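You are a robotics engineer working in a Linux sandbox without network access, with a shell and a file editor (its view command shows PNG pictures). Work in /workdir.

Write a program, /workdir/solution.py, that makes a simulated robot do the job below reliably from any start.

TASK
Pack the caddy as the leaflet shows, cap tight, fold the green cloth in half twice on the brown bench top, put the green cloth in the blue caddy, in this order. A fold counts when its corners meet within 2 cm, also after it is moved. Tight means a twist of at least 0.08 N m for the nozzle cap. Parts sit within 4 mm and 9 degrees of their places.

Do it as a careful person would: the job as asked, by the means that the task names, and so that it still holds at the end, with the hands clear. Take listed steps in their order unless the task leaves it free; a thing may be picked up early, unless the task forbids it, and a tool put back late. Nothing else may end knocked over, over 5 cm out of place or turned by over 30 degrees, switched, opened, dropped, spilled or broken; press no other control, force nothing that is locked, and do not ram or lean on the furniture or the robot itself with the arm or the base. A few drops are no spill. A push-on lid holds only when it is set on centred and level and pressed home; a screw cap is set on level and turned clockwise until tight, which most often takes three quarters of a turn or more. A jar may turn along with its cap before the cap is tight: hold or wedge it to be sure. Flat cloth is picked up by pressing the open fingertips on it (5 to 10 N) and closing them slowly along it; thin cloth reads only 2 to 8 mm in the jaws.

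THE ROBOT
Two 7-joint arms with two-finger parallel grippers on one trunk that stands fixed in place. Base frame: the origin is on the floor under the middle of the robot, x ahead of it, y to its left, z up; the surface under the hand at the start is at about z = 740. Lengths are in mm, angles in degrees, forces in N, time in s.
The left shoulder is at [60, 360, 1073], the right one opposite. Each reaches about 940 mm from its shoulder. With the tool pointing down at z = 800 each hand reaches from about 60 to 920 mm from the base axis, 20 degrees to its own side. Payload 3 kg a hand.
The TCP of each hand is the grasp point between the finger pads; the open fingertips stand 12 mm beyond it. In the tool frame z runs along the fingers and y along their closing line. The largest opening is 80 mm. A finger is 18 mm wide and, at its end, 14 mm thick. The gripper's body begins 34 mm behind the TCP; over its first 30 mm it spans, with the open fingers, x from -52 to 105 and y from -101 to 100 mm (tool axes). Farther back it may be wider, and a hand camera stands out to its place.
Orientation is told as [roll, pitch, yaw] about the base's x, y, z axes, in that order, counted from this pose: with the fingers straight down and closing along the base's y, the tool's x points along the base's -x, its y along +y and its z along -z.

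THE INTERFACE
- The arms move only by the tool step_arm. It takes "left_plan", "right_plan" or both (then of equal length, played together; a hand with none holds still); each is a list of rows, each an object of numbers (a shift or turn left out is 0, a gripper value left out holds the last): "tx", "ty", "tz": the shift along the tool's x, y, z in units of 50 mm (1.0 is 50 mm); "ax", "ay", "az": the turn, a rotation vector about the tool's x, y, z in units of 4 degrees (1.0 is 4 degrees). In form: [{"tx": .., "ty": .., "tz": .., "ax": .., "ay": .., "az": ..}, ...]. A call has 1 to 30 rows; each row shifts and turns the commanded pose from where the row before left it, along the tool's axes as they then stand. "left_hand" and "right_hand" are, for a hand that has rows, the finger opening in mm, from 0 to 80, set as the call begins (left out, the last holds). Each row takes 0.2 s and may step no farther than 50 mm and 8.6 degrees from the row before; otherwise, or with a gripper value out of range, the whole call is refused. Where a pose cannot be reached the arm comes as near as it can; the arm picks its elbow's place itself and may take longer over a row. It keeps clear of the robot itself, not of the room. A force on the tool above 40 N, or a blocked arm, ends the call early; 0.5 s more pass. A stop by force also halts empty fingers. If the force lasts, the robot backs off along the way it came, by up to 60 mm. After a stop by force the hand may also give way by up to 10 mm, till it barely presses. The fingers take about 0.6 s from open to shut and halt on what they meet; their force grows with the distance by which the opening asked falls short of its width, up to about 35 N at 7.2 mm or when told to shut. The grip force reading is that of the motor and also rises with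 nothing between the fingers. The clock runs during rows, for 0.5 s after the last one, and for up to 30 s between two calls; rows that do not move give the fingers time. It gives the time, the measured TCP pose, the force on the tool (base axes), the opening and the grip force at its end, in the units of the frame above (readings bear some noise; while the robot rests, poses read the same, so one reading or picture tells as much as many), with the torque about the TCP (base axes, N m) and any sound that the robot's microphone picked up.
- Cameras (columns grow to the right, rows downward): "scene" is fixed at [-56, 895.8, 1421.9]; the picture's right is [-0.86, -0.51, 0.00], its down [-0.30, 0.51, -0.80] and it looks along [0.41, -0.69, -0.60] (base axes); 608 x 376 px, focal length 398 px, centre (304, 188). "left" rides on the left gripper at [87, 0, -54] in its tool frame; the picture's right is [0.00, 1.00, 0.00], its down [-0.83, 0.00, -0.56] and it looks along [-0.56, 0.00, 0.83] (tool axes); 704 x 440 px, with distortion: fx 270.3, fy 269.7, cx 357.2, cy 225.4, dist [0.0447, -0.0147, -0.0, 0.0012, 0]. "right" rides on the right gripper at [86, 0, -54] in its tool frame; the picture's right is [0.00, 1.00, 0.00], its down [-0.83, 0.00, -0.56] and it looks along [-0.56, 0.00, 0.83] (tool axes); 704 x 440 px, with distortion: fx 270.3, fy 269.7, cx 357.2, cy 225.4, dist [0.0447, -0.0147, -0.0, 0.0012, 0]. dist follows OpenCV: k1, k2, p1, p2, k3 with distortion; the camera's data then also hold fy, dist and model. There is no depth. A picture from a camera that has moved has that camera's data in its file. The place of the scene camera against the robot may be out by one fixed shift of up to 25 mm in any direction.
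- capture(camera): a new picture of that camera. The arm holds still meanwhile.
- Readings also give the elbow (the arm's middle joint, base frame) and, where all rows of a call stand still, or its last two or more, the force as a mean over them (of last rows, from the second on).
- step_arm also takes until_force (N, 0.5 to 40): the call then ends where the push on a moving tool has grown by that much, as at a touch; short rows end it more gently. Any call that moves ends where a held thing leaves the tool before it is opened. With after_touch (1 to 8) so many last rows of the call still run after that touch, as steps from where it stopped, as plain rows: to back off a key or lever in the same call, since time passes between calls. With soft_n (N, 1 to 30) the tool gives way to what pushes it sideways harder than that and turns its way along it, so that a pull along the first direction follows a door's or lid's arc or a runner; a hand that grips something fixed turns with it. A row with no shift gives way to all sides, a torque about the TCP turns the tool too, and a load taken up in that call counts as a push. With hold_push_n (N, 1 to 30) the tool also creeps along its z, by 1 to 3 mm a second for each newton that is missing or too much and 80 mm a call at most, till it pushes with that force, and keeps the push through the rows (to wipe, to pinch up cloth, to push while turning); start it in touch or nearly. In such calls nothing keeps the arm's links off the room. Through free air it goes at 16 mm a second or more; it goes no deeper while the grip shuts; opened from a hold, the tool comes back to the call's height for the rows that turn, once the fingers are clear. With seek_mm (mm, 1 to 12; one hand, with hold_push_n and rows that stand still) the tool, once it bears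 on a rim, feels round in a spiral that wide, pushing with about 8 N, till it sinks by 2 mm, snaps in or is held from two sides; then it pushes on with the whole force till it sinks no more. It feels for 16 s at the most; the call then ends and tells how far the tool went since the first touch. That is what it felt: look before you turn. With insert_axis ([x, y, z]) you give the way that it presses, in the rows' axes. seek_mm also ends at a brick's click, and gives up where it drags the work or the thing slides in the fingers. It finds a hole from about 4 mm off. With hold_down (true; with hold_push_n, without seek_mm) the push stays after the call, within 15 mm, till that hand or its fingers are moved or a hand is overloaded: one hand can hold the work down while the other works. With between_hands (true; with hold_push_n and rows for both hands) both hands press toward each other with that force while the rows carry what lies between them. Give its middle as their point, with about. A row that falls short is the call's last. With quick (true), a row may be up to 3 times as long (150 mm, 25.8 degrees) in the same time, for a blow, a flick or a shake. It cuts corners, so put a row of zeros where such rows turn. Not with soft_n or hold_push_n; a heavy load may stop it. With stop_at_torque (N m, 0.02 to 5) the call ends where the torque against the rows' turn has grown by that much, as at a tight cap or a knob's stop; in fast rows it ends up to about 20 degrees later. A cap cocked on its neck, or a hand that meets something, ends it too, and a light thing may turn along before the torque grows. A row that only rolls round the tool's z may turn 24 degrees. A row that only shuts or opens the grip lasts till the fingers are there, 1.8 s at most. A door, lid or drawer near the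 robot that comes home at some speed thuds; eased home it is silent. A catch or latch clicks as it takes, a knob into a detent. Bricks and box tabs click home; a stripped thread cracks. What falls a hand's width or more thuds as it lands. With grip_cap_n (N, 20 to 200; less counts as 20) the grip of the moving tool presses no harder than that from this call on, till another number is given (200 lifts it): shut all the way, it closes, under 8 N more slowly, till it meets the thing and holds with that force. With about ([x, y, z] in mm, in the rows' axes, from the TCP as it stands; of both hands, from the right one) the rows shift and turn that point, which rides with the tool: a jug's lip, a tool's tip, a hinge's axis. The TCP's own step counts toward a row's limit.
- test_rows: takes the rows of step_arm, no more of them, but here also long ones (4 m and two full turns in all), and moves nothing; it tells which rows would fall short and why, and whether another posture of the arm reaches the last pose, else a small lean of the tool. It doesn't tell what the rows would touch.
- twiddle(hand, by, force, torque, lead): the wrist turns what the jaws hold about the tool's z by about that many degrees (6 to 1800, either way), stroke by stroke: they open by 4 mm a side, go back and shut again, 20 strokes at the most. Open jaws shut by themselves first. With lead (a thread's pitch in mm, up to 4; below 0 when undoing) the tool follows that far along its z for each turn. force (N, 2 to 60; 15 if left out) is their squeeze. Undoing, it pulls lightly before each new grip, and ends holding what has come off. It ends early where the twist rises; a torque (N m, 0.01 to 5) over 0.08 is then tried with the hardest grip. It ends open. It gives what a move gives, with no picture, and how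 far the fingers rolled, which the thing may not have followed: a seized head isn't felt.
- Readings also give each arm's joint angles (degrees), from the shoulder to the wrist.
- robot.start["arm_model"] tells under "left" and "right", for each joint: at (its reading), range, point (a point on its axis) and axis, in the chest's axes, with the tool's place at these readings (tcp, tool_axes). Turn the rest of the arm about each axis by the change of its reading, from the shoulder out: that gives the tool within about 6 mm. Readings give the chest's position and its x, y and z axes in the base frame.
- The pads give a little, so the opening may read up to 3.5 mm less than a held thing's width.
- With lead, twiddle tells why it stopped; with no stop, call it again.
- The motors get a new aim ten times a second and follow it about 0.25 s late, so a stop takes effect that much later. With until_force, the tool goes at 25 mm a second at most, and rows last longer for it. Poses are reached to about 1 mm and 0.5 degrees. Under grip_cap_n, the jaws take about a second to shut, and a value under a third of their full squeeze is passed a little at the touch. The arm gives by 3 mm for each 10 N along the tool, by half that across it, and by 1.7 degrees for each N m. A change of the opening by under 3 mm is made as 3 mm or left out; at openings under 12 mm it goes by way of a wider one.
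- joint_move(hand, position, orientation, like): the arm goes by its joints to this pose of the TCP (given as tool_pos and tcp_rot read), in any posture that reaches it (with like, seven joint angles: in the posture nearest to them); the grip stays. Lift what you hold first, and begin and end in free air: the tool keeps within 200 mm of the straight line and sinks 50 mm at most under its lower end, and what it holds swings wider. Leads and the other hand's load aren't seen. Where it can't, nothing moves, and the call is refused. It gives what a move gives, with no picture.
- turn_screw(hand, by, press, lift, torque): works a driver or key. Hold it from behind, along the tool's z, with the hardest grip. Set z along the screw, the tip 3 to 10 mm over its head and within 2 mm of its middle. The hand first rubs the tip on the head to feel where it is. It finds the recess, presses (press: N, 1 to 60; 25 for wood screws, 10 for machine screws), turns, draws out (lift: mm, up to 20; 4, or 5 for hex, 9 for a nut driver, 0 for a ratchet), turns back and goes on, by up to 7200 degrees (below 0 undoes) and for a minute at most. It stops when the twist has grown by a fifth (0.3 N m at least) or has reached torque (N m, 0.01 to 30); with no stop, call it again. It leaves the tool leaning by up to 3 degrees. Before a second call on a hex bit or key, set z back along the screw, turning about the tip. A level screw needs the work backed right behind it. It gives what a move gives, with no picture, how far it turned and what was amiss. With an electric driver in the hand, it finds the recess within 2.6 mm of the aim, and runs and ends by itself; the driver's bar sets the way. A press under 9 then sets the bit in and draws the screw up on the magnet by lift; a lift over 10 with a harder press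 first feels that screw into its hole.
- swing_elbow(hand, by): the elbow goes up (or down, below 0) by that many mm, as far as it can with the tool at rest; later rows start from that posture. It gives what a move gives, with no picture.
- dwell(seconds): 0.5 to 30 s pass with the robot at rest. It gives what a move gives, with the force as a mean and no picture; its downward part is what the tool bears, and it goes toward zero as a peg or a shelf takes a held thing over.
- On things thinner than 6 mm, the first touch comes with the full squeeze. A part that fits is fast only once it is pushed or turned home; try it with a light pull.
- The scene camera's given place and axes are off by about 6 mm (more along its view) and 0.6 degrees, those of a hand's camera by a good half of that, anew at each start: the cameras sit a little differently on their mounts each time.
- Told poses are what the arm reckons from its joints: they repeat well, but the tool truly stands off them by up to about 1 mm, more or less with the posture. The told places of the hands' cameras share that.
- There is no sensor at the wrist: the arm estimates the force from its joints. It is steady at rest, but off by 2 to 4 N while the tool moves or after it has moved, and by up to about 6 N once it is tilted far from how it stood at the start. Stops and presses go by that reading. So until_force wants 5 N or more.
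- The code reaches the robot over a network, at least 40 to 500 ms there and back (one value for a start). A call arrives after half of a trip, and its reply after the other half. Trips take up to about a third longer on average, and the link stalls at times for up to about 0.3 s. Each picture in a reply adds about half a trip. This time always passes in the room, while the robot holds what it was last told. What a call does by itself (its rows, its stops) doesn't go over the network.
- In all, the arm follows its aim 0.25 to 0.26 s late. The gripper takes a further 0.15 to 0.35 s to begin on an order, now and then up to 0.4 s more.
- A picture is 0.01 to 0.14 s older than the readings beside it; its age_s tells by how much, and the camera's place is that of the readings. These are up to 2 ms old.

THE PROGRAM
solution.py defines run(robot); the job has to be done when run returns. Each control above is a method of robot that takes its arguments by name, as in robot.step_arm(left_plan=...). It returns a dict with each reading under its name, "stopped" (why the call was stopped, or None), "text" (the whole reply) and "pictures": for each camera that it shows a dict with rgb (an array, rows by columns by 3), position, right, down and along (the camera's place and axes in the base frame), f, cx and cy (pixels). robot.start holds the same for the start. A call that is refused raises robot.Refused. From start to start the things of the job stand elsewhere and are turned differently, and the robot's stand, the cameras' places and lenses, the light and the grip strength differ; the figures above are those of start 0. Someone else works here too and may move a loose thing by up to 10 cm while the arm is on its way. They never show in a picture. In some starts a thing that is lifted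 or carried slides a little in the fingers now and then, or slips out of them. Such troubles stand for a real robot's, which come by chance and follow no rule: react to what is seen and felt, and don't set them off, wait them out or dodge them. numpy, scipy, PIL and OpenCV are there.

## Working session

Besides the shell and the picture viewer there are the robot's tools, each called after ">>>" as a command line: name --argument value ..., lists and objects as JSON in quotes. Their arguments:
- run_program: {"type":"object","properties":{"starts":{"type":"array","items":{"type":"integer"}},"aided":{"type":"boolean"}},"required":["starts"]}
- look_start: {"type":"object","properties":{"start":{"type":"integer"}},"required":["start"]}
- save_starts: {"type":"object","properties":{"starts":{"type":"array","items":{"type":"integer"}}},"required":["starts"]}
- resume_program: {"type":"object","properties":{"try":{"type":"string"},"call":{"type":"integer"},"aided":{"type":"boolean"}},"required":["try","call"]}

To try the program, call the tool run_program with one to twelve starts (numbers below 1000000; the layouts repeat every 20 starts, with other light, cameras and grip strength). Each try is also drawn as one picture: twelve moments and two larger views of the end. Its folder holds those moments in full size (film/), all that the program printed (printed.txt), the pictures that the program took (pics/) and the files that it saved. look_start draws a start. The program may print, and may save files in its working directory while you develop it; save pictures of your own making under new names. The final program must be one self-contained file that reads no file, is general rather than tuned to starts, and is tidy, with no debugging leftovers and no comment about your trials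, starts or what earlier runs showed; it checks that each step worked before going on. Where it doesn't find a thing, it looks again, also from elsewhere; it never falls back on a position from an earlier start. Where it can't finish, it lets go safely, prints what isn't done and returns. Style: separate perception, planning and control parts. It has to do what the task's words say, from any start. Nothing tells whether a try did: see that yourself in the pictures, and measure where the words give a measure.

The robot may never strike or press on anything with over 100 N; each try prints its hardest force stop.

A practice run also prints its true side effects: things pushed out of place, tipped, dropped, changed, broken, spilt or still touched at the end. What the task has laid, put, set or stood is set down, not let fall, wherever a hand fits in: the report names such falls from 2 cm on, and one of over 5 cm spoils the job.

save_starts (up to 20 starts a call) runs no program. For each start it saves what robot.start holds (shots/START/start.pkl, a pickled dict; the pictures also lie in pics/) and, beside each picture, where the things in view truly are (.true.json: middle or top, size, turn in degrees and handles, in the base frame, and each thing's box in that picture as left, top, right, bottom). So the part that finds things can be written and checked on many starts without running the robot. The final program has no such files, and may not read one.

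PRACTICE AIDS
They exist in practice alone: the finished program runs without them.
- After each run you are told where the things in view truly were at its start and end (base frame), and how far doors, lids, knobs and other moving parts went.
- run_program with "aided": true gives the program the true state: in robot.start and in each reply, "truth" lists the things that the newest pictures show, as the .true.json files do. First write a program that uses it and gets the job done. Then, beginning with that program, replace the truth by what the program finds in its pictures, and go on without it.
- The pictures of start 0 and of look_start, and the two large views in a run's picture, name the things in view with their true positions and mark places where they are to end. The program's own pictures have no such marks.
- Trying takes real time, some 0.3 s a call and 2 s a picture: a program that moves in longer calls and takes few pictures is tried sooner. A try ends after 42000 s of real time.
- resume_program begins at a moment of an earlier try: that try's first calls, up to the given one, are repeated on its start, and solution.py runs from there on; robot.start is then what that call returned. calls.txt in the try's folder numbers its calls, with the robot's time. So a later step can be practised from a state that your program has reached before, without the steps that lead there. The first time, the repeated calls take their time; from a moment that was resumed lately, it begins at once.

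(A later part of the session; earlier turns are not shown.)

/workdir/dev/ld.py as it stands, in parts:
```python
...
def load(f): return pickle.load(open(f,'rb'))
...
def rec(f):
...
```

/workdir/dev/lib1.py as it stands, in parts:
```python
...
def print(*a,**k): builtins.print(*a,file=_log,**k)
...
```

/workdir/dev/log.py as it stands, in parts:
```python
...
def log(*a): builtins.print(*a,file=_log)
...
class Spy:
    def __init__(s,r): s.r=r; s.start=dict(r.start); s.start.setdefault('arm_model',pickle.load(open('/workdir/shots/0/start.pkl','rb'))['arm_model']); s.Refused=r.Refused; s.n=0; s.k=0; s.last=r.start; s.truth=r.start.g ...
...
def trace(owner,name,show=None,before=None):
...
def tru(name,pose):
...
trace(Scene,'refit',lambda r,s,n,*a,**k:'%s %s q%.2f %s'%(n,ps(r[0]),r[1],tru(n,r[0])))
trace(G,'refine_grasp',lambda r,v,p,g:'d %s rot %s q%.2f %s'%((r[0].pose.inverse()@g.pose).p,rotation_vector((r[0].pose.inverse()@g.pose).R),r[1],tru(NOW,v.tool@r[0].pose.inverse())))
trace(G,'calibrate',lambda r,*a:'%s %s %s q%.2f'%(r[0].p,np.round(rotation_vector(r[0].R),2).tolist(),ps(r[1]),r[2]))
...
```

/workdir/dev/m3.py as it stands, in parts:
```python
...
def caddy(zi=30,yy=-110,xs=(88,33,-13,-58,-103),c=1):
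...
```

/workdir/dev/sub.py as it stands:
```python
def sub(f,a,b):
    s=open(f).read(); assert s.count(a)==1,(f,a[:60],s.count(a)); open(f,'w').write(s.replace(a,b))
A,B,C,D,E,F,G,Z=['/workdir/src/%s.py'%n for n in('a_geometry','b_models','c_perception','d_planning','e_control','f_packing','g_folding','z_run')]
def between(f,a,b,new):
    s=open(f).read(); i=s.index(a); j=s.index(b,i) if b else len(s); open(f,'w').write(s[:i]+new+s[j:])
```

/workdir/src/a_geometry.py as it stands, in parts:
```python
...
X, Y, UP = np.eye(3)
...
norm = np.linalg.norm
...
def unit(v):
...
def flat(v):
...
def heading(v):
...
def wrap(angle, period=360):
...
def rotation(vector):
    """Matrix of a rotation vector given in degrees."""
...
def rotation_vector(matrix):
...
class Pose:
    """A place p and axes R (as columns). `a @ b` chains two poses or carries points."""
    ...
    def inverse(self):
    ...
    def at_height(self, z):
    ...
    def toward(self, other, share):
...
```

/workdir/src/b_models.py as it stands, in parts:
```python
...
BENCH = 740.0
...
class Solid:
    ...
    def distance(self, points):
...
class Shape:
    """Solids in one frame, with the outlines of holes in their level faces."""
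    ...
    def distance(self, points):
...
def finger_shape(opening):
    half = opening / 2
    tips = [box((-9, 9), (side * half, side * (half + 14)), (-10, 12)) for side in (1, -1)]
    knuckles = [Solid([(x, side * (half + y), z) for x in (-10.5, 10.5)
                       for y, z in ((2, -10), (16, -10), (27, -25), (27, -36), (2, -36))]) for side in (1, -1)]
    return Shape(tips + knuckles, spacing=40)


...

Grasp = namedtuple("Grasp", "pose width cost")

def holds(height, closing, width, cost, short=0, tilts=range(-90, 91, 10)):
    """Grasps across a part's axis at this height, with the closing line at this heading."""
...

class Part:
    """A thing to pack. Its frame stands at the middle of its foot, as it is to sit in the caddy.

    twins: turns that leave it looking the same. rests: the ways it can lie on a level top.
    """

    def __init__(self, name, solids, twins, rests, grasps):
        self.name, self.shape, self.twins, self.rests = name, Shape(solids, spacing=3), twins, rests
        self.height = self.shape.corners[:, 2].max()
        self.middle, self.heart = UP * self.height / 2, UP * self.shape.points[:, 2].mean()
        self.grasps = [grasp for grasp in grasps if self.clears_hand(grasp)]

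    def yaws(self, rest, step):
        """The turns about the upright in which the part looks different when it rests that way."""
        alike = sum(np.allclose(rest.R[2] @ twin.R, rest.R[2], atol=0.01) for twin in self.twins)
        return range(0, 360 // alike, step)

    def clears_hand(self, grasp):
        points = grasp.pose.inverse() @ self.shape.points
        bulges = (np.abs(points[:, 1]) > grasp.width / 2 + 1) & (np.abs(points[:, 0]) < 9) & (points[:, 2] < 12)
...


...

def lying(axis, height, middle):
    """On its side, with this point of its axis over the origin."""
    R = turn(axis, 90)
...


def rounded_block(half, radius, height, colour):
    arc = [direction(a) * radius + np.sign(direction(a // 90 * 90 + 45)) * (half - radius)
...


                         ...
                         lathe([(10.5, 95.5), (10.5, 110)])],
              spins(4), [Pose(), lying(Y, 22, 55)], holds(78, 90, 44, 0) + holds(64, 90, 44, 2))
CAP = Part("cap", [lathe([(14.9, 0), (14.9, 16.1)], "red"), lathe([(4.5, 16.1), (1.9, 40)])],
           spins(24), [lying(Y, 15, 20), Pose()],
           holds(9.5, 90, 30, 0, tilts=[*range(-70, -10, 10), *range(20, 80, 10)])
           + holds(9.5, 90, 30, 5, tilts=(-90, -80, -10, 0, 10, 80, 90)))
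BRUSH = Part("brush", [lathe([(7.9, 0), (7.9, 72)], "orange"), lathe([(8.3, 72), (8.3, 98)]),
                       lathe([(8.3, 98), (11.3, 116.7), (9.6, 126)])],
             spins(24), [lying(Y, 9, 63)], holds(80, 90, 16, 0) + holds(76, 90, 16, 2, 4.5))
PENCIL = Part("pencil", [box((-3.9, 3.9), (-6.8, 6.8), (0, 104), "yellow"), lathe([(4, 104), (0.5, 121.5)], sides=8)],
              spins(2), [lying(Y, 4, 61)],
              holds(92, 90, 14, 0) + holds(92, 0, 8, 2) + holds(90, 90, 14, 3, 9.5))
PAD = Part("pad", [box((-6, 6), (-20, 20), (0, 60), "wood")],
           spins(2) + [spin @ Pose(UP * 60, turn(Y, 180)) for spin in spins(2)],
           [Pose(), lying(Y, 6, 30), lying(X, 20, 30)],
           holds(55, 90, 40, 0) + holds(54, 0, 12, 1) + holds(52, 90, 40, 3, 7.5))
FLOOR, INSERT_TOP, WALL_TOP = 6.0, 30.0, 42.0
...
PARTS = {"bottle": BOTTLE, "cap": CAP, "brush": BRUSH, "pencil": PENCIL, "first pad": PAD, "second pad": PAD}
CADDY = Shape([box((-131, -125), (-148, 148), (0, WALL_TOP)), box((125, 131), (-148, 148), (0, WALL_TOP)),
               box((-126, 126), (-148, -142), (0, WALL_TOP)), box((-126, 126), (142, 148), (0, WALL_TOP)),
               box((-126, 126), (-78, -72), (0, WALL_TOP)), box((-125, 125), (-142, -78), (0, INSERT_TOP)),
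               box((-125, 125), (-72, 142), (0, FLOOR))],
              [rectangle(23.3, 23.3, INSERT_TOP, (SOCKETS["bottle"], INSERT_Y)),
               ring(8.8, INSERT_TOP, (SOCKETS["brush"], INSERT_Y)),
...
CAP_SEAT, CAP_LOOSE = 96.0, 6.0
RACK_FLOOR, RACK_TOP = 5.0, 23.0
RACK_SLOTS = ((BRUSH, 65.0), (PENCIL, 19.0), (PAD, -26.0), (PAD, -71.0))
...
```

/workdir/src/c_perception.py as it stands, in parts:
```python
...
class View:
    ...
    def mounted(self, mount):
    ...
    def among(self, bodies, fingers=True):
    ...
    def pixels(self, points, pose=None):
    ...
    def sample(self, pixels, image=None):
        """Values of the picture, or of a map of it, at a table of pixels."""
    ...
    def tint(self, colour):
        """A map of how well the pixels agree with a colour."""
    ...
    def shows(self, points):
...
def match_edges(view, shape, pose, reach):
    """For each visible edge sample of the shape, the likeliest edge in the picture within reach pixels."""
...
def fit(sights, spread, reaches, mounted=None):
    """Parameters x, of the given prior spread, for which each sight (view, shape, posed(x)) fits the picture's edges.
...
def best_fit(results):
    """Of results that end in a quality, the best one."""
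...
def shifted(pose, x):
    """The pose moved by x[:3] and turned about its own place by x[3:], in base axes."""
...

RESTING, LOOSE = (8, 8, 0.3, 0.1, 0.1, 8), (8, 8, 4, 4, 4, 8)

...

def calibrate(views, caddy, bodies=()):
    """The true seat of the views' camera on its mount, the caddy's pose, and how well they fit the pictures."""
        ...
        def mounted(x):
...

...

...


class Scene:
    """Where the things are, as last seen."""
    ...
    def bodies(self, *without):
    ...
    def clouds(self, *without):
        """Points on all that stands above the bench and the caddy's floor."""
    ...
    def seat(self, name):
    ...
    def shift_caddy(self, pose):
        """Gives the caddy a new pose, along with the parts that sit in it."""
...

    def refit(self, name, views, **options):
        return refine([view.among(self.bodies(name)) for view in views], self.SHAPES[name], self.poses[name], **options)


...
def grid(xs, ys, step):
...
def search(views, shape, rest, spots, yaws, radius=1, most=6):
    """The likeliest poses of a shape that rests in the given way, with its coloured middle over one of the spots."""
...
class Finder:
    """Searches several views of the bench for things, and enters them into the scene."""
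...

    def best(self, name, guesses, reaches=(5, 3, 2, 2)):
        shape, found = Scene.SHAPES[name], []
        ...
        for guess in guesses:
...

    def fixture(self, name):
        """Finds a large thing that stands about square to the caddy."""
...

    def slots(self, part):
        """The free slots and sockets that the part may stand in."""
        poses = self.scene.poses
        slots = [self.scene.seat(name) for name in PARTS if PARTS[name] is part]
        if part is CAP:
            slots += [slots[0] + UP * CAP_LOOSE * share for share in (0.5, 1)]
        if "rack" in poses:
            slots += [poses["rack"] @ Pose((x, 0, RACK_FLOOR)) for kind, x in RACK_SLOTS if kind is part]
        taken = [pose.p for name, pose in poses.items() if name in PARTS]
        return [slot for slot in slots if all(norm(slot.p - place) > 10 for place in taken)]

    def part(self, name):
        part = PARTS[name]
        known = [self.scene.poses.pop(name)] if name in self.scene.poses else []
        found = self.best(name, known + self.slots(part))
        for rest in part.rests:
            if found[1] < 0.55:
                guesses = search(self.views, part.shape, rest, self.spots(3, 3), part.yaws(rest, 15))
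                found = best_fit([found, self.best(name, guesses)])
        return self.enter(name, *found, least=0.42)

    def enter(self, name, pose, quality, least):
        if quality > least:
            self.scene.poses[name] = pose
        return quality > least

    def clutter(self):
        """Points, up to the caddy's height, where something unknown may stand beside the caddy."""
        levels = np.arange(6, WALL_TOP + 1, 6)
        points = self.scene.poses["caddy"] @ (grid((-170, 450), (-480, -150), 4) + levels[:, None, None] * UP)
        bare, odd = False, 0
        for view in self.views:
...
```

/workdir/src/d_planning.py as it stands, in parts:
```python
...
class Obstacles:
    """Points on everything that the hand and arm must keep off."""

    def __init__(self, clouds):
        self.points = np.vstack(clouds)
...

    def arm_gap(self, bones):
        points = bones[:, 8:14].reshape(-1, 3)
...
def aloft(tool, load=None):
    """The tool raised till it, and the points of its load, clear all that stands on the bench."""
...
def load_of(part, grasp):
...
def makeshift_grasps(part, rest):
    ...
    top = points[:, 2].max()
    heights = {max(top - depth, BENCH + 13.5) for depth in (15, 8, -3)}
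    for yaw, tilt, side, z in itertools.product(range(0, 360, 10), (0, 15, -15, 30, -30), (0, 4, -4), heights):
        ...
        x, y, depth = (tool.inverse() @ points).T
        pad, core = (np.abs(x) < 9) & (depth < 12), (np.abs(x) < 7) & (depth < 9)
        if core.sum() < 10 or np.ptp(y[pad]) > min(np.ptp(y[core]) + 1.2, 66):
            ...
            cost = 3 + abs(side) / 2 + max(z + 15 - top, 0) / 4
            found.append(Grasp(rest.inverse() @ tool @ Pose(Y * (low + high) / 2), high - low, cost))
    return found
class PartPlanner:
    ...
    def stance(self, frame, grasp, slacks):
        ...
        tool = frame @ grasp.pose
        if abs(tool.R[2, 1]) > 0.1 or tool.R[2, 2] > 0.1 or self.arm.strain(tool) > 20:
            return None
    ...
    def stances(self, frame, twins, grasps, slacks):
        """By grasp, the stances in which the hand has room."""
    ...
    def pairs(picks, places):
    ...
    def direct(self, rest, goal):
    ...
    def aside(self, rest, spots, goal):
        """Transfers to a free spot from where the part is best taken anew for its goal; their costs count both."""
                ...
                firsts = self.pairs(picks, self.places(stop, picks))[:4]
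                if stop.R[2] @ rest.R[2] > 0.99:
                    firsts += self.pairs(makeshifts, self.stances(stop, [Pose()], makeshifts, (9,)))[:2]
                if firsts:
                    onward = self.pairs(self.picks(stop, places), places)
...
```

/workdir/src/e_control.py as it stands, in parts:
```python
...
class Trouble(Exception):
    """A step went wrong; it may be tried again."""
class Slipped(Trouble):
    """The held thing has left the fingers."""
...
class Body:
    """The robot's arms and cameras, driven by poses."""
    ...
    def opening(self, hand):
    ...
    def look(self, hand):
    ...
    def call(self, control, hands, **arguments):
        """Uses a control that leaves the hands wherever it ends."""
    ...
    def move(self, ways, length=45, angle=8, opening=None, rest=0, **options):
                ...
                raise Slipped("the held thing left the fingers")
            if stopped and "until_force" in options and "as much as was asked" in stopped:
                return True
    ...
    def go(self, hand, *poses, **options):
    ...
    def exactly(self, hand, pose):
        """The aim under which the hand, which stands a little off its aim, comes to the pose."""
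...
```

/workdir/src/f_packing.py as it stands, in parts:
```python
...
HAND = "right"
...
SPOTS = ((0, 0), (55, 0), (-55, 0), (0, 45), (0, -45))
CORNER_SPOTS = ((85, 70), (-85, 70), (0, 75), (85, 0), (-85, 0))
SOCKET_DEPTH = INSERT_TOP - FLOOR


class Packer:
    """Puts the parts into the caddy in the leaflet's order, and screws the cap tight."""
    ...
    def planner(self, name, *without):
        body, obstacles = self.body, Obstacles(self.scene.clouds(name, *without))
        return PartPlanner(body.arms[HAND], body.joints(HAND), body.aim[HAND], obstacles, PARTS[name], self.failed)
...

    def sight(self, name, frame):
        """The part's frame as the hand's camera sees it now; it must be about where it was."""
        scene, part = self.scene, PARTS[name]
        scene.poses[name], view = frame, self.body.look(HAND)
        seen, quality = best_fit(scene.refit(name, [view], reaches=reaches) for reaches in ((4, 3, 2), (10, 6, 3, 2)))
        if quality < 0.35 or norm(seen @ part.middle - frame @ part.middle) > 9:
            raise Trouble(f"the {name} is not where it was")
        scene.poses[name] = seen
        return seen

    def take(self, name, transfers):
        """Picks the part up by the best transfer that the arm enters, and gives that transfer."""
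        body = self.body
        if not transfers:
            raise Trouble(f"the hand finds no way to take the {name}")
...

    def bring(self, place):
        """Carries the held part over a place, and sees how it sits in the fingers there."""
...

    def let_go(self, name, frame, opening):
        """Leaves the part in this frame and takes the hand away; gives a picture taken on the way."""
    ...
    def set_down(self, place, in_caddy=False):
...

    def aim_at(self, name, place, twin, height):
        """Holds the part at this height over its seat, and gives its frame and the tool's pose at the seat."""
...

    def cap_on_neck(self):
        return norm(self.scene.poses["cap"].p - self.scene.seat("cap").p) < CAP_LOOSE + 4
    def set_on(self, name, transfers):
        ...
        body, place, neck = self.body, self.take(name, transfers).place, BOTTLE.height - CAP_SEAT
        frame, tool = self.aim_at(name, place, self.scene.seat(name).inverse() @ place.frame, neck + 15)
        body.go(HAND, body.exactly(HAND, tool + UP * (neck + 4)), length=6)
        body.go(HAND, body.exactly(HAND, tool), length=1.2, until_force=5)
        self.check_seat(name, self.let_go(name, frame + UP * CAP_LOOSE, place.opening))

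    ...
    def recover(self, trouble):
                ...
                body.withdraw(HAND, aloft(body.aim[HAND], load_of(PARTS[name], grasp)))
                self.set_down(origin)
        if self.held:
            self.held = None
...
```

```bash
cd /workdir && python3 - <<'EOF'
exec(open('dev/sub.py').read())
# perception
between(C,'RESTING, LOOSE =','def calibrate','''RESTING, SLOTTED, LOOSE = (8, 8, 0.3, 0.1, 0.1, 8), (2, 2, 0.3, 0.1, 0.1, 0.2), (8, 8, 4, 4, 4, 8)
LEANING = (8, 8, 8, 12, 12, 12)


def refine(views, shape, pose, reaches=(5, 3, 2, 2), spread=RESTING):
    """A pose fitted to the pictures, and the share of edges found."""
    x, quality = fit([(view, shape, lambda x: shifted(pose, x)) for view in views], spread, reaches)
    return shifted(pose, x), quality


def refine_grasp(view, part, grasp, earlier):
    """The grasp, amended if the picture shows that the part has slid down since the tool stood at the earlier pose."""
    def attempt(down, start):
        def held(x):
            return view.tool @ Pose(down * (start + x[0]) + x[1:4], rotation(x[4:])) @ grasp.pose.inverse()

        x, quality = fit([(view, part.shape, held)], (3 if start else 0.5, *[0.5] * 6), (7, 4, 3, 2))
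        return down * (start + x[0]), quality

    downs = [unit(earlier.toward(view.tool, share).R[2] * (-1, 0, -1)) for share in (1, 0.5, 0)]
    slide, quality = best_fit(attempt(down, start) for down in downs for start in (5, 10, 15, 20))
    slid_down = norm(slide) > 4.5 and quality > max(attempt(downs[0], 0)[1] + 0.1, 0.5)
    return grasp._replace(pose=grasp.pose @ Pose(-slide)) if slid_down else grasp


''')
sub(C,'''    def refit(self, name, views, **options):
        return refine([view.among(self.bodies(name)) for view in views], self.SHAPES[name], self.poses[name], **options)
''','''    def slots(self, part):
        """The sockets and slots that the part may stand in."""
        slots = [self.seat(name) for name in PARTS if PARTS[name] is part]
        if part is CAP:
            slots += [slots[0] + UP * CAP_LOOSE * share for share in (0.5, 1)]
        if "rack" in self.poses:
            slots += [self.poses["rack"] @ Pose((x, 0, RACK_FLOOR)) for kind, x in RACK_SLOTS if kind is part]
        return slots

    def freedom(self, name, pose):
        """How the thing can be off from the pose."""
        if name in PARTS and any(norm(slot.p - pose.p) < 4 for slot in self.slots(PARTS[name])):
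            return SLOTTED
        return RESTING if np.abs(pose.R[2]).max() > 0.998 else LEANING

    def refit(self, name, view, shift=0, reaches=(5, 3, 2, 2), spread=None):
        pose = self.poses[name] + shift
        return refine([view.among(self.bodies(name))], self.SHAPES[name], pose, reaches,
                      spread or self.freedom(name, pose))
''')
between(C,'    def best(self, name','    def fixture','''    def best(self, name, guesses, reaches=(5, 3, 2, 2), spread=None):
        shape, found = Scene.SHAPES[name], []
        views = [view.among(self.scene.bodies(name)) for view in self.views]
        for guess in guesses:
            pose, quality = refine(views, shape, guess, reaches, spread or self.scene.freedom(name, guess))
            core, colour = pose @ shape.core, shape.solids[0].colour
            tints = [view.sample(view.pixels(core[None]), view.tint(colour))[0]
                     [view.shows(core + unit(view.pose.p - core) * 15)] for view in views]
            found.append((pose, quality * min(sum(map(sum, tints)) / (sum(map(len, tints)) + 3) / 0.4, 1)))
        return best_fit(found)

''')
between(C,'    def slots(self, part):\n        """The free','    def enter','''    def part(self, name):
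        """Looks for a part where it was and in its slots, then on the bench, then leaning or on top of things."""
        part, poses = PARTS[name], self.scene.poses
        known = [poses.pop(name)] if name in poses else []
        taken = [pose.p for other, pose in poses.items() if other in PARTS]
        slots = [slot for slot in self.scene.slots(part) if all(norm(slot.p - place) > 10 for place in taken)]
        found = self.best(name, known + slots)
        for rest in part.rests:
            if found[1] < 0.6:
                guesses = search(self.views, part.shape, rest, self.spots(3, 3), part.yaws(rest, 15))
                found = best_fit([found, self.best(name, guesses)])
        for height, rest in itertools.product((4, 14, 24, 34, 44), part.rests):
            if found[1] < 0.6:
                spots = flat(self.spots(4, -100)) + UP * (BENCH + height)
                guesses = search(self.views, part.shape, rest, spots, part.yaws(rest, 15), radius=2, most=3)
                pose, quality = self.best(name, guesses, (12, 9, 6, 4, 3, 2, 2), LEANING)
                found = best_fit([found, (pose, quality - 0.05)])
        return self.enter(name, *found, least=0.47)

''')
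sub(C,'''    def clutter(self):''','''    def clutter(self):''')
# planning
between(D,'    def __init__(self, clouds):','    def arm_gap','''    def __init__(self, clouds, caddy):
        self.points, self.into_caddy = np.vstack(clouds), caddy.inverse()
        self.tree = cKDTree(self.points)

    def gap(self, shape, pose):
        """The room between a shape and the obstacles, counted up to 20 mm; a level top may be all but touched."""
        gap, into = 20.0, pose.inverse()
        for solid in shape.solids:
            corners = pose @ solid.corners
            low, high = corners.min(0) - gap, corners.max(0) + gap
            near = self.points[self.points[:, 2] > low[2]]
            near = near[((near > low) & (near < high)).all(1)]
            x, y, z = (self.into_caddy @ corners).T
            height = (z - FLOOR * ((np.abs(x) < 125) & (np.abs(y) < 142))).min()
            gap = min(gap, height + 7 if height > 0.3 else -1, solid.distance(into @ near).min(initial=gap))
            if gap < 0:
                break
        return gap

''')
sub(D,'''        if abs(tool.R[2, 1]) > 0.1 or tool''','''        if abs(tool.R[2, 1]) > (0.4 if grasp.makeshift else 0.1) or tool''')
sub(D,"high - low, cost))","high - low, cost, True))")
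sub(D,'''                if stop.R[2] @ rest.R[2] > 0.99:
                    firsts += self.pairs(makeshifts, self.stances(stop, [Pose()], makeshifts, (9,)))[:2]
''','''                twin = max(self.part.twins, key=lambda twin: (stop @ twin).R[2] @ rest.R[2])
                if (stop @ twin).R[2] @ rest.R[2] > 0.7:
                    firsts += self.pairs(makeshifts, self.stances(stop, [twin], makeshifts, (9,)))[:2]
''')
sub(B,'Grasp = namedtuple("Grasp", "pose width cost")','Grasp = namedtuple("Grasp", "pose width cost makeshift", defaults=[False])')
sub(B,'''           + holds(9.5, 90, 30, 5, tilts=(-90, -80, -10, 0, 10, 80, 90)))''','''           + holds(9.5, 90, 30, 5, tilts=(-90, -80, -10, 0, 10, 80, 90)) + holds(14.5, 90, 30, 2, tilts=[0]))''')
# control
sub(E,'''"as much as was asked" in stopped:''','''("as was asked" in stopped or "its limit" in stopped):''')
# packing
sub(F,'Obstacles(self.scene.clouds(name, *without))','Obstacles(self.scene.clouds(name, *without), self.scene.poses["caddy"])')
between(F,'    def sight(self','    def take','''    def sight(self, name, frame):
        """The part's frame as the hand's camera sees it now; it must be about where it was."""
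        scene, part = self.scene, PARTS[name]
        scene.poses[name], view = frame, self.body.look(HAND)
        seen, quality = best_fit(scene.refit(name, view, reaches=reaches) for reaches in ((4, 3, 2), (10, 6, 3, 2)))
        if quality < 0.5:
            others = [scene.refit(name, view, shift, (8, 5, 3, 2)) for shift in grid((-10, 11), (-10, 11), 5)]
            seen, quality = best_fit([(seen, quality)] + [(pose, merit - 0.1) for pose, merit in others])
        if quality < 0.35 or norm(seen @ part.middle - frame @ part.middle) > 12:
            raise Trouble(f"the {name} is not where it was")
        scene.poses[name] = seen
        return seen

''')
between(F,'    def bring(self','    def let_go','''    def watch_grasp(self, earlier):
        """Sees how the held part sits in the fingers; gives the picture and the grasp."""
        view, (name, origin, grasp) = self.body.look(HAND), self.held
        if self.body.opening(HAND) < grasp.width / 2:
            raise Slipped(f"the {name} has left the fingers")
        grasp = refine_grasp(view, PARTS[name], grasp, earlier)
        self.held = name, origin, grasp
        return view.among([(PARTS[name].shape, view.tool @ grasp.pose.inverse())]), grasp

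    def bring(self, place):
        """Carries the held part over a place; gives a picture from there and the grasp."""
        start, (name, _, grasp) = self.body.aim[HAND], self.held
        self.body.go(HAND, aloft(place.tool, load_of(PARTS[name], grasp)) + UP * 10, length=35)
        return self.watch_grasp(start)

    def follow_caddy(self, view):
        """Sights the caddy, if enough of it is in the picture; it must be about where it was."""
        if match_edges(view.among(self.scene.bodies("caddy")), CADDY, self.scene.poses["caddy"], 2).weights.sum() > 120:
            seen, quality = self.scene.refit("caddy", view)
            if quality < 0.45:
                raise Trouble("the caddy is not where it was")
            self.scene.shift_caddy(seen)

''')
between(F,'    def aim_at(self','    def cap_on_neck','''    def aim_at(self, name, place, height):
        """Holds the part at this height over its seat, and gives its frame and the tool's pose at the seat."""
        twin = self.scene.seat(name).inverse() @ place.frame
        view, grasp = self.bring(place)
        self.follow_caddy(view)
        self.body.go(HAND, self.scene.seat(name) @ twin @ grasp.pose + UP * height, length=25)
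        view, grasp = self.watch_grasp(view.tool)
        self.follow_caddy(view)
        return self.scene.seat(name) @ twin, self.scene.seat(name) @ twin @ grasp.pose

    def push_in(self, tool, depth):
        """Lowers the held part into a hole of this depth; where it meets the rim, it feels for the hole."""
        body = self.body
        body.go(HAND, body.exactly(HAND, tool + UP * (depth + 5)), length=8)
        centre, closing = body.exactly(HAND, tool), tool.R[:, 1]
        for k, (across, along) in enumerate(PECKS):
            aim = centre + np.cross(closing, UP) * across + closing * along
            if k:
                body.go(HAND, body.aim[HAND].at_height(aim.p[2] + depth + 4), aim + UP * (depth + 4), length=6)
            touched = body.go(HAND, aim + UP * (depth + 3), aim + UP * (depth - 8), length=1.5, until_force=6)
            if touched and k == 0:
                body.call("step_arm", [HAND], **{HAND + "_plan": [{}] * 3}, hold_push_n=8, seek_mm=4,
                          insert_axis=(tool.R.T @ -UP).tolist())
                aim = body.aim[HAND].at_height(aim.p[2])
            if body.pose(HAND).p[2] - tool.p[2] < depth - 6:
                if body.pose(HAND).p[2] - tool.p[2] > 1.5:
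                    body.go(HAND, aim + UP * 0.3, length=2.5, until_force=8)
                if body.pose(HAND).p[2] - tool.p[2] < depth - 10:
                    return
        raise Trouble(f"the {self.held[0]} does not go in")

    def insert(self, name, transfers):
        place = self.take(name, transfers).place
        frame, tool = self.aim_at(name, place, SOCKET_DEPTH + 26)
        self.push_in(tool, SOCKET_DEPTH)
        self.check_seat(name, self.let_go(name, frame, place.opening))

    def check_seat(self, name, view):
        if self.scene.refit(name, view, spread=(1, 1, 0.7, 1, 1, 2))[1] < 0.4:
            raise Trouble(f"the {name} does not show in its seat")

''')
sub(F,'''        frame, tool = self.aim_at(name, place, self.scene.seat(name).inverse() @ place.frame, neck + 15)''','''        frame, tool = self.aim_at(name, place, neck + 15)''')
sub(F,'''        body.go(HAND, body.exactly(HAND, tool), length=1.2, until_force=5)
''','''        if not body.go(HAND, body.exactly(HAND, tool + UP * -2), length=1.2, until_force=5):
            raise Trouble("the cap did not meet the bottle")
''')
sub(F,'''                self.set_down(origin)
''','''                if self.scene.freedom(name, origin.frame) is SLOTTED:
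                    tool = origin.frame @ self.bring(origin)[1].pose
                    body.go(HAND, tool + UP * 50, length=25)
                    self.push_in(tool, RACK_TOP - RACK_FLOOR)
                    self.let_go(name, origin.frame, origin.opening)
                else:
                    self.set_down(origin)
''')
sub(F,'SOCKET_DEPTH = INSERT_TOP - FLOOR\n','''SOCKET_DEPTH = INSERT_TOP - FLOOR
PECKS = [(0, 0)] + sorted(itertools.product(np.arange(-4, 5) * 1.6, (0, 1.4, -1.4)), key=lambda p: np.hypot(p[0], 3 * p[1]))
''')
sub('/workdir/dev/log.py',"""trace(G,'refine_grasp',lambda r,v,p,g:'d %s rot %s q%.2f %s'%((r[0].pose.inverse()@g.pose).p,rotation_vector((r[0].pose.inverse()@g.pose).R),r[1],tru(NOW,v.tool@r[0].pose.inverse())))""","""trace(G,'refine_grasp',lambda r,v,p,g,e:'d %s %s'%((r.pose.inverse()@g.pose).p,tru(NOW,v.tool@r.pose.inverse())))""")
EOF
grep -h " set_on {'until" runs/037*/log.txt runs/04[0-5]*/log.txt | sed -E 's/.*\] F/F/; s/q\[.*\] \[/[/' | cut -c1-90 | awk '{print ($0 ~ /force on the tool/) ? "touch" : "none"}' | sort | uniq -c
cat > /tmp/b.py <<'EOF'
exec(open('/workdir/dev/ld.py').read())
import re
TN={'bottle':'square bottle','cap':'nozzle cap','brush':'round brush','pencil':'flat pencil','first pad':'clamp pad','second pad':'clamp pad'}
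for run,name,k in eval(sys.argv[1]):
    L=[l for l in open(f'runs/{run}/log.txt') if 'pic v' in l]; starts=[i for i,l in enumerate(L) if 'overview' in l]; i=starts[k]
    n=5; rs=[rec(f'runs/{run}/v%03d.pkl'%j) for j in range(i,i+n)]; sc=Scene(); sc.poses=dict(rs[-1]['scene']); t=time.time()
    m,sc.poses['caddy'],q=calibrate([r['view'] for r in rs],sc.poses['caddy'],sc.bodies('caddy','leaflet')); F=Finder(sc,[r['view'].mounted(m) for r in rs]); e=F.enter
    F.enter=lambda name,pose,quality,least:(print(run,name,pose@PARTS[name].middle,pose.R[:,2],quality,[(t['centre'],t['yaw'],t['tilt']) for r in rs for t in r['truth'] if t['name']==TN[name]][:2],round(time.time()-t)),e(name,pose,quality,least))[1]
    F.part(name)
    if name in sc.poses:
        class R: start=load('shots/0/start.pkl')
        P=Packer(Body(R),sc); pl=P.planner(name); d=lambda T:'(%d,%d)'%(wrap(heading(T.R[:,1])-90),round(np.degrees(np.arctan2(-T.R[2,0],-T.R[2,2]))))
        for T in (pl.direct(sc.poses[name],sc.seat(name)),pl.aside(sc.poses[name],P.spots(SPOTS),sc.seat(name))): print('   ',T and (round(T[0].cost),T[0].grasp.width,d(T[0].pick.tool),d(T[0].place.tool)),round(time.time()-t))
EOF
(OMP_NUM_THREADS=1 timeout 550 python3 /tmp/b.py "[('045_start226','pencil',1),('045_start221','cap',1)]" & OMP_NUM_THREADS=1 timeout 550 python3 /tmp/b.py "[('045_start222','first pad',2),('045_start221','cap',2)]"; wait)
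```

```text
      1 none
     13 touch
045_start226 pencil [ 450.52 -257.87  769.87] [-0.96  0.29 -0.04] 0.5054315879259152 [([450.0, -260.0, 771.0], -107.0, 90), ([450.0, -260.0, 771.0], -107.0, 90)] 7
    [] 9
    [] 9
045_start221 cap [524.9   17.61 760.8 ] [-0.05  1.   -0.  ] 0.565963999233548 [([522.0, 13.0, 757.0], -37.0, 118), ([522.0, 13.0, 757.0], -37.0, 118)] 11
    (44, 30, '(92,-20)', '(135,70)') 21
    (28, 30, '(92,0)', '(90,0)') 21
045_start222 first pad [ 479.7  -324.51  768.83] [-0.95  0.32 -0.  ] 0.7703875040687105 [([480.0, -325.0, 770.0], -109.0, 90), ([468.0, -372.0, 770.0], 146.0, 0)] 30
    [] 42
    (139, np.float64(62.8132205672228), '(80,0)', '(68,0)') 42
045_start221 cap [ 559.01 -114.19  765.71] [0. 0. 1.] 0.7927979549682507 [([559.0, -114.0, 766.0], 51.0, 0), ([559.0, -114.0, 766.0], 51.0, 0)] 9
    (5, 30, '(0,0)', '(0,0)') 24
    (8, 30, '(89,0)', '(90,0)') 24
```

```bash
cd /workdir && python3 - <<'EOF'
exec(open('dev/sub.py').read())
between(B,'class Part:','    def yaws','''class Part:
    """A thing to pack. Its frame stands at the middle of its foot, as it is to sit in the caddy.

    twins: turns that leave it looking the same. rests: turns in which it can be set on a level top;
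    tipped: those in which it may come to lie besides.
    """

    def __init__(self, name, solids, twins, rests, grasps, tipped=()):
        self.name, self.shape, self.twins = name, Shape(solids, spacing=3), twins
        self.height = self.shape.corners[:, 2].max()
        self.middle, self.heart = UP * self.height / 2, UP * self.shape.points[:, 2].mean()
        self.rests, self.tipped = ([self.resting(rotation(way)) for way in ways] for ways in (rests, tipped))
        self.grasps = [grasp for grasp in grasps if self.clears_hand(grasp)]

    def resting(self, R):
        return Pose(-flat(R @ self.middle) - UP * (self.shape.corners @ R[2]).min(), R)

''')
between(B,'def lying(','def rounded_block','')
sub(B,'[Pose(), lying(Y, 22, 55)]','[0 * Y, 90 * Y]')
sub(B,'[lying(Y, 15, 20), Pose()]','[90 * Y, 0 * Y]')
sub(B,'holds(14.5, 90, 30, 2, tilts=[0]))','holds(14.5, 90, 30, 2, tilts=[0]),\n           tipped=[118.5 * Y])')
sub(B,'[lying(Y, 9, 63)]','[88.5 * Y]')
sub(B,'[lying(Y, 4, 61)],','[90 * Y],')
sub(B,'holds(90, 90, 14, 3, 9.5))','holds(90, 90, 14, 3, 9.5), tipped=[90 * X])')
sub(B,'[Pose(), lying(Y, 6, 30), lying(X, 20, 30)]','[0 * Y, 90 * Y, 90 * X]')
sub(C,'''        for rest in part.rests:
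            if found[1] < 0.6:''','''        for rest in part.rests + part.tipped:
            if found[1] < 0.65:''')
sub(D,'''            near = self.points[self.points[:, 2] > low[2]]''','''            near = self.points[self.points[:, 2] > low[2] + (gap - 0.7) * (solid.colour == "pad")]''')
sub(B,'''(-10, 12)) for side in (1, -1)]''','''(-10, 12), "pad") for side in (1, -1)]''')
sub(D,'''for depth in (15, 8, -3)}''','''for depth in (15, 8, -3, -6)}''')
sub(D,'''(np.abs(x) < 7) & (depth < 9)''','''(np.abs(x) < 7) & (depth < 10.5)''')
EOF
sed -i 's/tolist()/tolist()/' dev/t13.py; (OMP_NUM_THREADS=1 timeout 550 python3 /tmp/b.py "[('045_start226','pencil',1),('045_start221','cap',1)]" & OMP_NUM_THREADS=1 timeout 550 python3 /tmp/b.py "[('045_start222','first pad',2)]"; wait);  grep -h " set_on {'until" runs/037*/log.txt runs/04[0-5]*/log.txt | grep -v 'force on the tool' | cut -c1-150; cat dev/lib2.py | head -70
```

```text
045_start226 pencil [ 450.52 -257.87  769.87] [-0.96  0.29 -0.04] 0.5054315879259152 [([450.0, -260.0, 771.0], -107.0, 90), ([450.0, -260.0, 771.0], -107.0, 90)] 7
    [] 8
    [] 8
045_start221 cap [522.11  14.01 757.32] [-0.32  0.84 -0.43] 0.7448231193560485 [([522.0, 13.0, 757.0], -37.0, 118), ([522.0, 13.0, 757.0], -37.0, 118)] 6
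    [] 23
    (26, np.float64(33.2327102225031), '(90,0)', '(-19,24)') 23
045_start222 first pad [ 479.7  -324.51  768.83] [-0.95  0.32 -0.  ] 0.7703875040687105 [([480.0, -325.0, 770.0], -109.0, 90), ([468.0, -372.0, 770.0], 146.0, 0)] 30
    [] 41
    (129, np.float64(60.271452809610764), '(70,0)', '(58,0)') 41
def tool(yaw,tilt=0,roll=0):
    """tilt about the closing line (positive: leans toward its camera's side); roll: lean toward tool +y"""
    R=rot(0,0,yaw); R=turn(R[:,1],-tilt)@R; return turn(R[:,0],roll)@R
def yaw_to(b,h,p,yaw,tilt=0):
    y0,t0=b.yaw[h],b.tilt[h]; p0=b.cmd[h][0]; b.yaw[h]=yaw; b.tilt[h]=tilt
    return [(p0+(p-p0)*k/6,tool(y0+(yaw-y0)*k/6,t0+(tilt-t0)*k/6)) for k in range(1,7)]
def fly(b,h,p,yaw=None,tilt=None,**kw):
    return b.move({h:yaw_to(b,h,np.array(p,float),b.yaw[h] if yaw is None else yaw,b.tilt[h] if tilt is None else tilt)},**kw)
def touch(b,hs):
    for h in hs: b.go(h,b.cmd[h][0]-UP*25,step=1.5,until_force=5)
def pinch(b,spots,tag,op=40,F=7,z0=762,shut=0,**kw):
    hs=list(spots)
    b.move({h:yaw_to(b,h,np.array([*spots[h][0][:2],850.]),*spots[h][1:]) for h in hs},grip=op)
    b.move({h:[(np.array([*spots[h][0][:2],z]),b.cmd[h][1]) for z in (z0+20,z0)] for h in hs})
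    touch(b,hs)
    b.grip(hs,shut,n=4,hold_push_n=F,**kw)
    print('PINCH',tag,[b.last[h+'_grip_width'] for h in hs])
    for k in range(2):
        bad=[h for h in hs if b.last[h+'_grip_width']<1]
        if not bad: break
        b.snap(bad[0],tag+'miss%d'%k); b.shift(bad,UP*12); b.grip(bad,op+10,n=2); touch(b,bad); b.grip(bad,shut,n=4,hold_push_n=F,**kw)
        print('PINCH again',[b.last[h+'_grip_width'] for h in hs])
def pair(b,poses,**kw):
    d=b.cmd['left'][0]-b.cmd['right'][0]; W=np.linalg.norm(d[:2]); a0=np.degrees(np.arctan2(d[1],d[0]))
    p0=b.cmd['right'][0]; ways={h:[] for h in H}; R={h:b.cmd[h][1] for h in H}; ap=a0
    for p,a in poses:
        p=np.array(p,float); n=int(max(1,np.ceil(abs(a-ap)/5)))
        for k in range(1,n+1):
            q=p0+(p-p0)*k/n; ak=ap+(a-ap)*k/n; T=turn(UP,ak-a0)
            ways['right'].append((q,T@R['right'])); ways['left'].append((q+turn(UP,ak)@[W,0,0],T@R['left']))
        p0,ap=p,a
    for h in H: b.yaw[h]+=ap-a0
    b.move(ways,**kw)
def heading(b):
    d=b.cmd['left'][0]-b.cmd['right'][0]; return np.degrees(np.arctan2(d[1],d[0]))
def dirv(a): return np.array([np.cos(np.radians(a)),np.sin(np.radians(a)),0])
def ang(v): return np.degrees(np.arctan2(v[1],v[0]))
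def mirror(P,Q):
    P=np.array(P)[:,:2]; Q=np.array(Q)[:,:2]; o=(P.mean(0)+Q.mean(0))/2
    zp=(P-o)@[1,1j]; zq=(Q-o)@[1,1j]; a=np.angle((zp*zq).sum())/2; n=np.array([-np.sin(a),np.cos(a),0])
    return np.array([*o,741]),n*np.sign(n[:2]@(Q-P).mean(0))
def spread(c): return round(np.linalg.norm(c[:,None]-c[None],axis=2).max(),1)
def see(b,tag,cams=('right',)):
    for c in cams: r=b.snap(c,tag+c[0])
    b.truth=r['truth']; return cloth(r,tag)
def state(b,tag):
    t=find(b.last['truth'],'green cloth')
    if not t: print('ST',tag,'unseen'); return
    c=np.array(t[0]['own_corners']); print('ST',tag,c.astype(int).tolist(),'spread',spread(c),'w',[b.last[h+'_grip_width'] for h in H]); return c
def adopt(b):
    """yaw and tilt of the hands as they stand"""
    b.yaw={};b.tilt={}
    for h in H:
        R=b.cmd[h][1]; y=ang(R[:,1])-90; p=b.cmd[h][0]; az=ang(p-[60,360 if h=='left' else -360,0]); mid=az+(-45 if h=='left' else 45)
        b.yaw[h]=(y-mid+180)%360-180+mid; b.tilt[h]=np.degrees(np.arcsin(-R[2,0]))
def lay(b,hs,out,L,end,lean=8,zend=25,floor=740,drag=10,step=20):
    """hanging cloth of length L below the TCP; the first hand ends at end"""
    end=np.array([*end[:2],0.]); ax=np.cross(UP,out); start=end-out*(L-15+drag)
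    off={h:(b.cmd[h][0]-b.cmd[hs[0]][0])*[1,1,0] for h in hs}; R={h:b.cmd[h][1] for h in hs}
    pts=[(-25,L+22,0),(15,L-8,0),(L*.5+drag/2,L*.5+8,lean/2),(L-42+drag,zend+22,lean),(L-15+drag,zend,lean)]
    b.move({h:[(start+out*s+UP*(floor+z)+off[h],turn(ax,t)@R[h]) for s,z,t in pts] for h in hs},step=step)
    return R
def letgo(b,hs,out,R,op=60):
    b.grip(hs,op,n=2)
    b.move({h:[(b.cmd[h][0]+out*5+UP*30,b.cmd[h][1]),(b.cmd[h][0]+out*5+UP*110,R[h])] for h in hs})
def edge_pose(psi,p,s):
    z=dirv(psi)*np.cos(np.radians(p))-UP*np.sin(np.radians(p)); y=s*(dirv(psi)*np.sin(np.radians(p))+UP*np.cos(np.radians(p)))
    return np.array([np.cross(y,z),y,z]).T
def outline(b):
    t=find(b.last['truth'],'green cloth')[0]; return np.array(t['corners'])
```

```bash
cd /workdir && ls -d runs/032* runs/031* runs/030* runs/033*; ls runs/032_start49 runs/032_start49/pics | tr '\n' ' '; cat dev/lib1.py; sed -n 70,200p dev/lib2.py; grep -n 'def best_pair' -A22 dev/kin.py
```

```text
runs/030_start114
runs/030_start25
runs/030_start5
runs/030_start55
runs/030_start67
runs/030_start92
runs/031_start14
runs/031_start180
runs/031_start185
runs/031_start27
runs/031_start32
runs/031_start40
runs/031_start5
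runs/031_start55
runs/032_start112
runs/032_start149
runs/032_start184
runs/032_start20
runs/032_start34
runs/032_start49
runs/032_start5
runs/032_start65
runs/032_start7
runs/032_start81
runs/033_start3
runs/033_start4
runs/033_start8
runs/032_start49: a2l.pkl a2l.png a2r.pkl a2r.png bl.pkl bl.png c0l.pkl c0l.png c0r.pkl c0r.png c1l.pkl c1l.png c1r.pkl c1r.png calls.txt d0r.pkl d0r.png d1r.pkl d1r.png d2r.pkl d2r.png d3r.pkl d3r.png er.pkl er.png f0l.pkl f0l.png f0r.pkl f0r.png f1l.pkl f1l.png f1r.pkl f1r.png film film.png g0l.pkl g0l.png g0s.pkl g0s.png g1l.pkl g1l.png log.txt pics printed.txt solution.py  runs/032_start49/pics: 000_left.json 000_left.png 000_right.json 000_right.png 000_scene.json 000_scene.png 015_left.json 015_left.png 016_right.json 016_right.png 025_left.json 025_left.png 032_left.json 032_left.png 033_right.json 033_right.png 035_left.json 035_left.png 036_right.json 036_right.png 039_right.json 039_right.png 041_right.json 041_right.png 043_right.json 043_right.png 047_right.json 047_right.png 058_right.json 058_right.png 065_left.json 065_left.png 066_right.json 066_right.png 068_left.json 068_left.png 069_right.json 069_right.png 073_scene.json 073_scene.png 074_left.json 074_left.png 076_left.json 076_left.png import numpy as np, cv2, pickle, os, re, time
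from scipy.spatial.transform import Rotation as Rot
np.set_printoptions(precision=1,suppress=True,linewidth=200)
R0=np.diag([-1.,1,-1])
def rot(r,p,y): return Rot.from_euler('xyz',[r,p,y],degrees=True).as_matrix()@R0
def rpy(R): return Rot.from_matrix(R@R0).as_euler('xyz',degrees=True)
def turn(axis,deg): a=np.array(axis,float); return Rot.from_rotvec(a/np.linalg.norm(a)*np.radians(deg)).as_matrix()
def unit(v): v=np.array(v,float); return v/np.linalg.norm(v)
UP=np.array([0,0,1.])
H=('left','right')
def start_no():
    m=re.search(r'start(\d+)',os.getcwd()); return int(m.group(1)) if m else -1
class Bot:
    strict=True
    def __init__(s,robot):
        s.r=robot; s.last=robot.start; s.cmd={h:s.pose(h) for h in H}; s.t0=time.time()
    def pose(s,h): return np.array(s.last[h+'_tool_pos'],float), rot(*s.last[h+'_tcp_rot'])
    def rows(s,ways,step=45,turn=8):
        cur={h:s.cmd[h] for h in ways}; out={h:[] for h in ways}
        for k in range(len(next(iter(ways.values())))):
            n=1; rv={}
            for h in ways:
                p,R=cur[h]; q,Q=ways[h][k]; rv[h]=Rot.from_matrix(R.T@Q).as_rotvec()
                n=int(max(n,np.ceil(np.linalg.norm(q-p)/step),np.ceil(np.degrees(np.linalg.norm(rv[h]))/turn)))
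            for h in ways:
                p,R=cur[h]; q,Q=ways[h][k]; d=(q-p)/n; dR=Rot.from_rotvec(rv[h]/n).as_matrix()
                for i in range(n):
                    t=R.T@d/50; a=np.degrees(rv[h]/n)/4
                    out[h].append(dict(zip(('tx','ty','tz','ax','ay','az'),map(float,[*t,*a])))); R=R@dR
                cur[h]=(np.array(q,float),Q)
        return out,cur
    def move(s,ways,step=45,turn=8,grip=None,rest=0,**kw):
        rows,cur=s.rows(ways,step,turn)
        for h in rows: rows[h]+=[{}]*rest
        for i in range(0,len(next(iter(rows.values()))),30):
            a={h+'_plan':rows[h][i:i+30] for h in rows}
            if grip is not None: a.update({h+'_hand':grip for h in rows})
            s.last=s.r.step_arm(**a,**kw)
            if s.last['stopped']: break
        for h in rows:
            p=s.pose(h); err=p[0]-cur[h][0]
            s.cmd[h]=p if s.last['stopped'] or 'hold_push_n' in kw or np.linalg.norm(err)>4 else cur[h]
            s.show(h,err)
        if s.last['stopped']: print('   STOP',s.last['stopped'][:150])
        ex=[l for l in s.last['text'].split('\n') if not re.match(r'(left_|right_|time|chest|stopped|left joints|right joints)',l)]
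        ex=[l for l in ex if not l.startswith('stops so far')]
        if ex: print('   TXT',ex)
        if s.strict and ('out of reach' in s.last['text'] or (s.last['stopped'] and 'as much as was asked' not in s.last['stopped'] and 'stop_at_torque' not in kw)): raise SystemExit
        return s.last
    def go(s,h,p,R=None,**kw): return s.move({h:[(np.array(p,float),s.cmd[h][1] if R is None else R)]},**kw)
    def shift(s,hs,d,**kw): return s.move({h:[(s.cmd[h][0]+d,s.cmd[h][1])] for h in hs},**kw)
    def grip(s,hs,w,n=1,**kw): return s.move({h:[s.cmd[h]]*n for h in hs},grip=w,**kw)
    def sync(s,r):
        s.last=r; s.cmd={h:s.pose(h) for h in H}
        print('   TXT',[l for l in r['text'].split('\n') if not re.match(r'(left_|right_|time|chest|left joints|right joints)',l)])
    def show(s,h,err=None):
        l=s.last
        print('t',l['time'],'(%d)'%(time.time()-s.t0),h[0],l[h+'_tool_pos'],l[h+'_tcp_rot'],'e',err,'F',l[h+'_ft_force'],'w',l[h+'_grip_width'],l[h+'_finger_force'],'q',np.round(l[h+'_joint angles']).astype(int))
    def snap(s,cam,name):
        r=s.r.capture(camera=cam)
        pic=r['pictures'][cam]
        pickle.dump(dict(pic=pic,truth=r.get('truth'),last={k:v for k,v in s.last.items() if k!='pictures'}),open(name+'.pkl','wb'))
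        cv2.imwrite(name+'.png',pic['rgb'][...,::-1]); return r
def find(truth,name):
    if isinstance(truth,dict): truth=truth.get('things',truth)
    return [t for t in truth if t['name']==name]
CAM=np.array([[0,1,0],[-.8285,0,-.56],[-.56,0,.8285]]).T
def look_at(cam,target):
    cam=np.array(cam,float); a=unit(np.array(target,float)-cam)
    r=unit(np.cross(UP,a)); d=np.cross(a,r)
    u,_,v=np.linalg.svd(np.array([r,d,a]).T@CAM.T); R=u@v
    return cam-R@np.array([87,0,-54.]),R
def cloth(r,tag=''):
    t=find(r['truth'],'green cloth')
    if not t: return None
    t=t[0]; c=np.array(t['own_corners'])
    print('CLOTH',tag,c.astype(int).tolist(),'top',t['top_z'],'open',t['lies_open'],'outline',np.array(t['corners'])[:,:2].astype(int).tolist())
    return c
_log=open('log.txt','a',buffering=1)
import builtins
def print(*a,**k): builtins.print(*a,file=_log,**k)
def press(b,hs,F):
    """press the open fingertips on the cloth in small steps"""
    f0={h:np.array(b.last[h+'_ft_force']) for h in hs}; t0={h:np.array(b.last[h+'_wrist_torque']) for h in hs}
    for i in range(10):
        f={h:b.last[h+'_ft_force'][2]-f0[h][2] for h in hs}
        print('   press',{h:(round(f[h],1),np.round(np.array(b.last[h+'_wrist_torque'])-t0[h],2).tolist(),round(b.cmd[h][0][2],1)) for h in hs})
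        if all(f[h]>F-1.5 for h in hs): break
        b.move({h:[(b.cmd[h][0]-UP*(0 if f[h]>F-1.5 else np.clip((F-f[h])/7,0.4,1.2)),b.cmd[h][1])] for h in hs},rest=1)
    t=find(b.last['truth'],'green cloth')[0]; return np.array(t['corners'])
def lean(yaw,x=0,y=0):
    """tool at this yaw whose wrist leans toward +x and +y by these angles"""
    return turn([0,1,0],x)@turn([-1,0,0],y)@rot(0,0,yaw)
def P(*a): return np.array(a,float)
def posture(b,h,p,R,d=0):
    """joint move to the pose, with the arm's plane turned by d from the wrist's bearing"""
    a=b.arm[h]; p=np.array(p,float); az=ang(p-210*R[:,2]-a.point[0]); q0=np.array(b.last[h+'_joint angles']); best=None
    for q5 in (0,80,-80):
        for q7 in (-140,-50,50):
            q=a.ik(p,R,[az+d,20,-d,125,q5,45,q7],free=range(1,7))
            if q is None: continue
            c=abs(q[2]+d)+abs(q[4])*.3-np.minimum(q-a.lo,a.hi-q).min()
            if best is None or c<best[0]: best=c,q
    q=best[1]; r=b.r.joint_move(hand=h,position=p.tolist(),orientation=rpy(R).tolist(),like=q.tolist())
    b.last=r; b.cmd[h]=b.pose(h); print('like',q.round().astype(int)); b.show(h,b.cmd[h][0]-p)
def drag(b,s,yaw,e,T=0,op=60,h='right'):
    b.move({h:[(P(s[0],s[1],830),tool(yaw)),(P(s[0],s[1],768),tool(yaw))]},grip=op)
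    touch(b,[h]); z=b.cmd[h][0][2]
    b.move({h:[b.cmd[h]]*2+[(P(*(s+(e-s)*k/4)[:2],z),tool(yaw+T*k/4)) for k in range(1,5)]},step=14,hold_push_n=6)
    b.shift([h],UP*80)
def clamp(b,K,edge,tag,z=749,deep=15,roll=45):
    R=lean(-5,0,-roll); x=edge-16
    b.move({'right':[(P(x,K-50,830),R),(P(x,K-50,z-5),R)]},grip=72)
    see(b,tag+'0')
    b.move({'right':[(P(x,K+deep,z-5),R),(P(x,K+deep,z),R)]},step=20); b.grip(['right'],0,n=4)
    print('CLAMP',b.last['right_grip_width']); return see(b,tag+'1')
62:def best_pair(arm,ways):
63-    opt={}
64-    for h in ('right','left'):
65-        opt[h]=[(c,q,np.array([arm[h].bones(k) for k in r[1]])) for c,q,r in arm[h].best_posture(ways[h])]
66-        if not opt[h]: return 999,None,0
67-    return min(((a[0]+b[0]+max(0,190-g)/2+500*(g<135),{'left':a[1],'right':b[1]},g) for a in opt['left'] for b in opt['right'] for g in [gap(a[2],b[2])]),key=lambda r:r[0])
```

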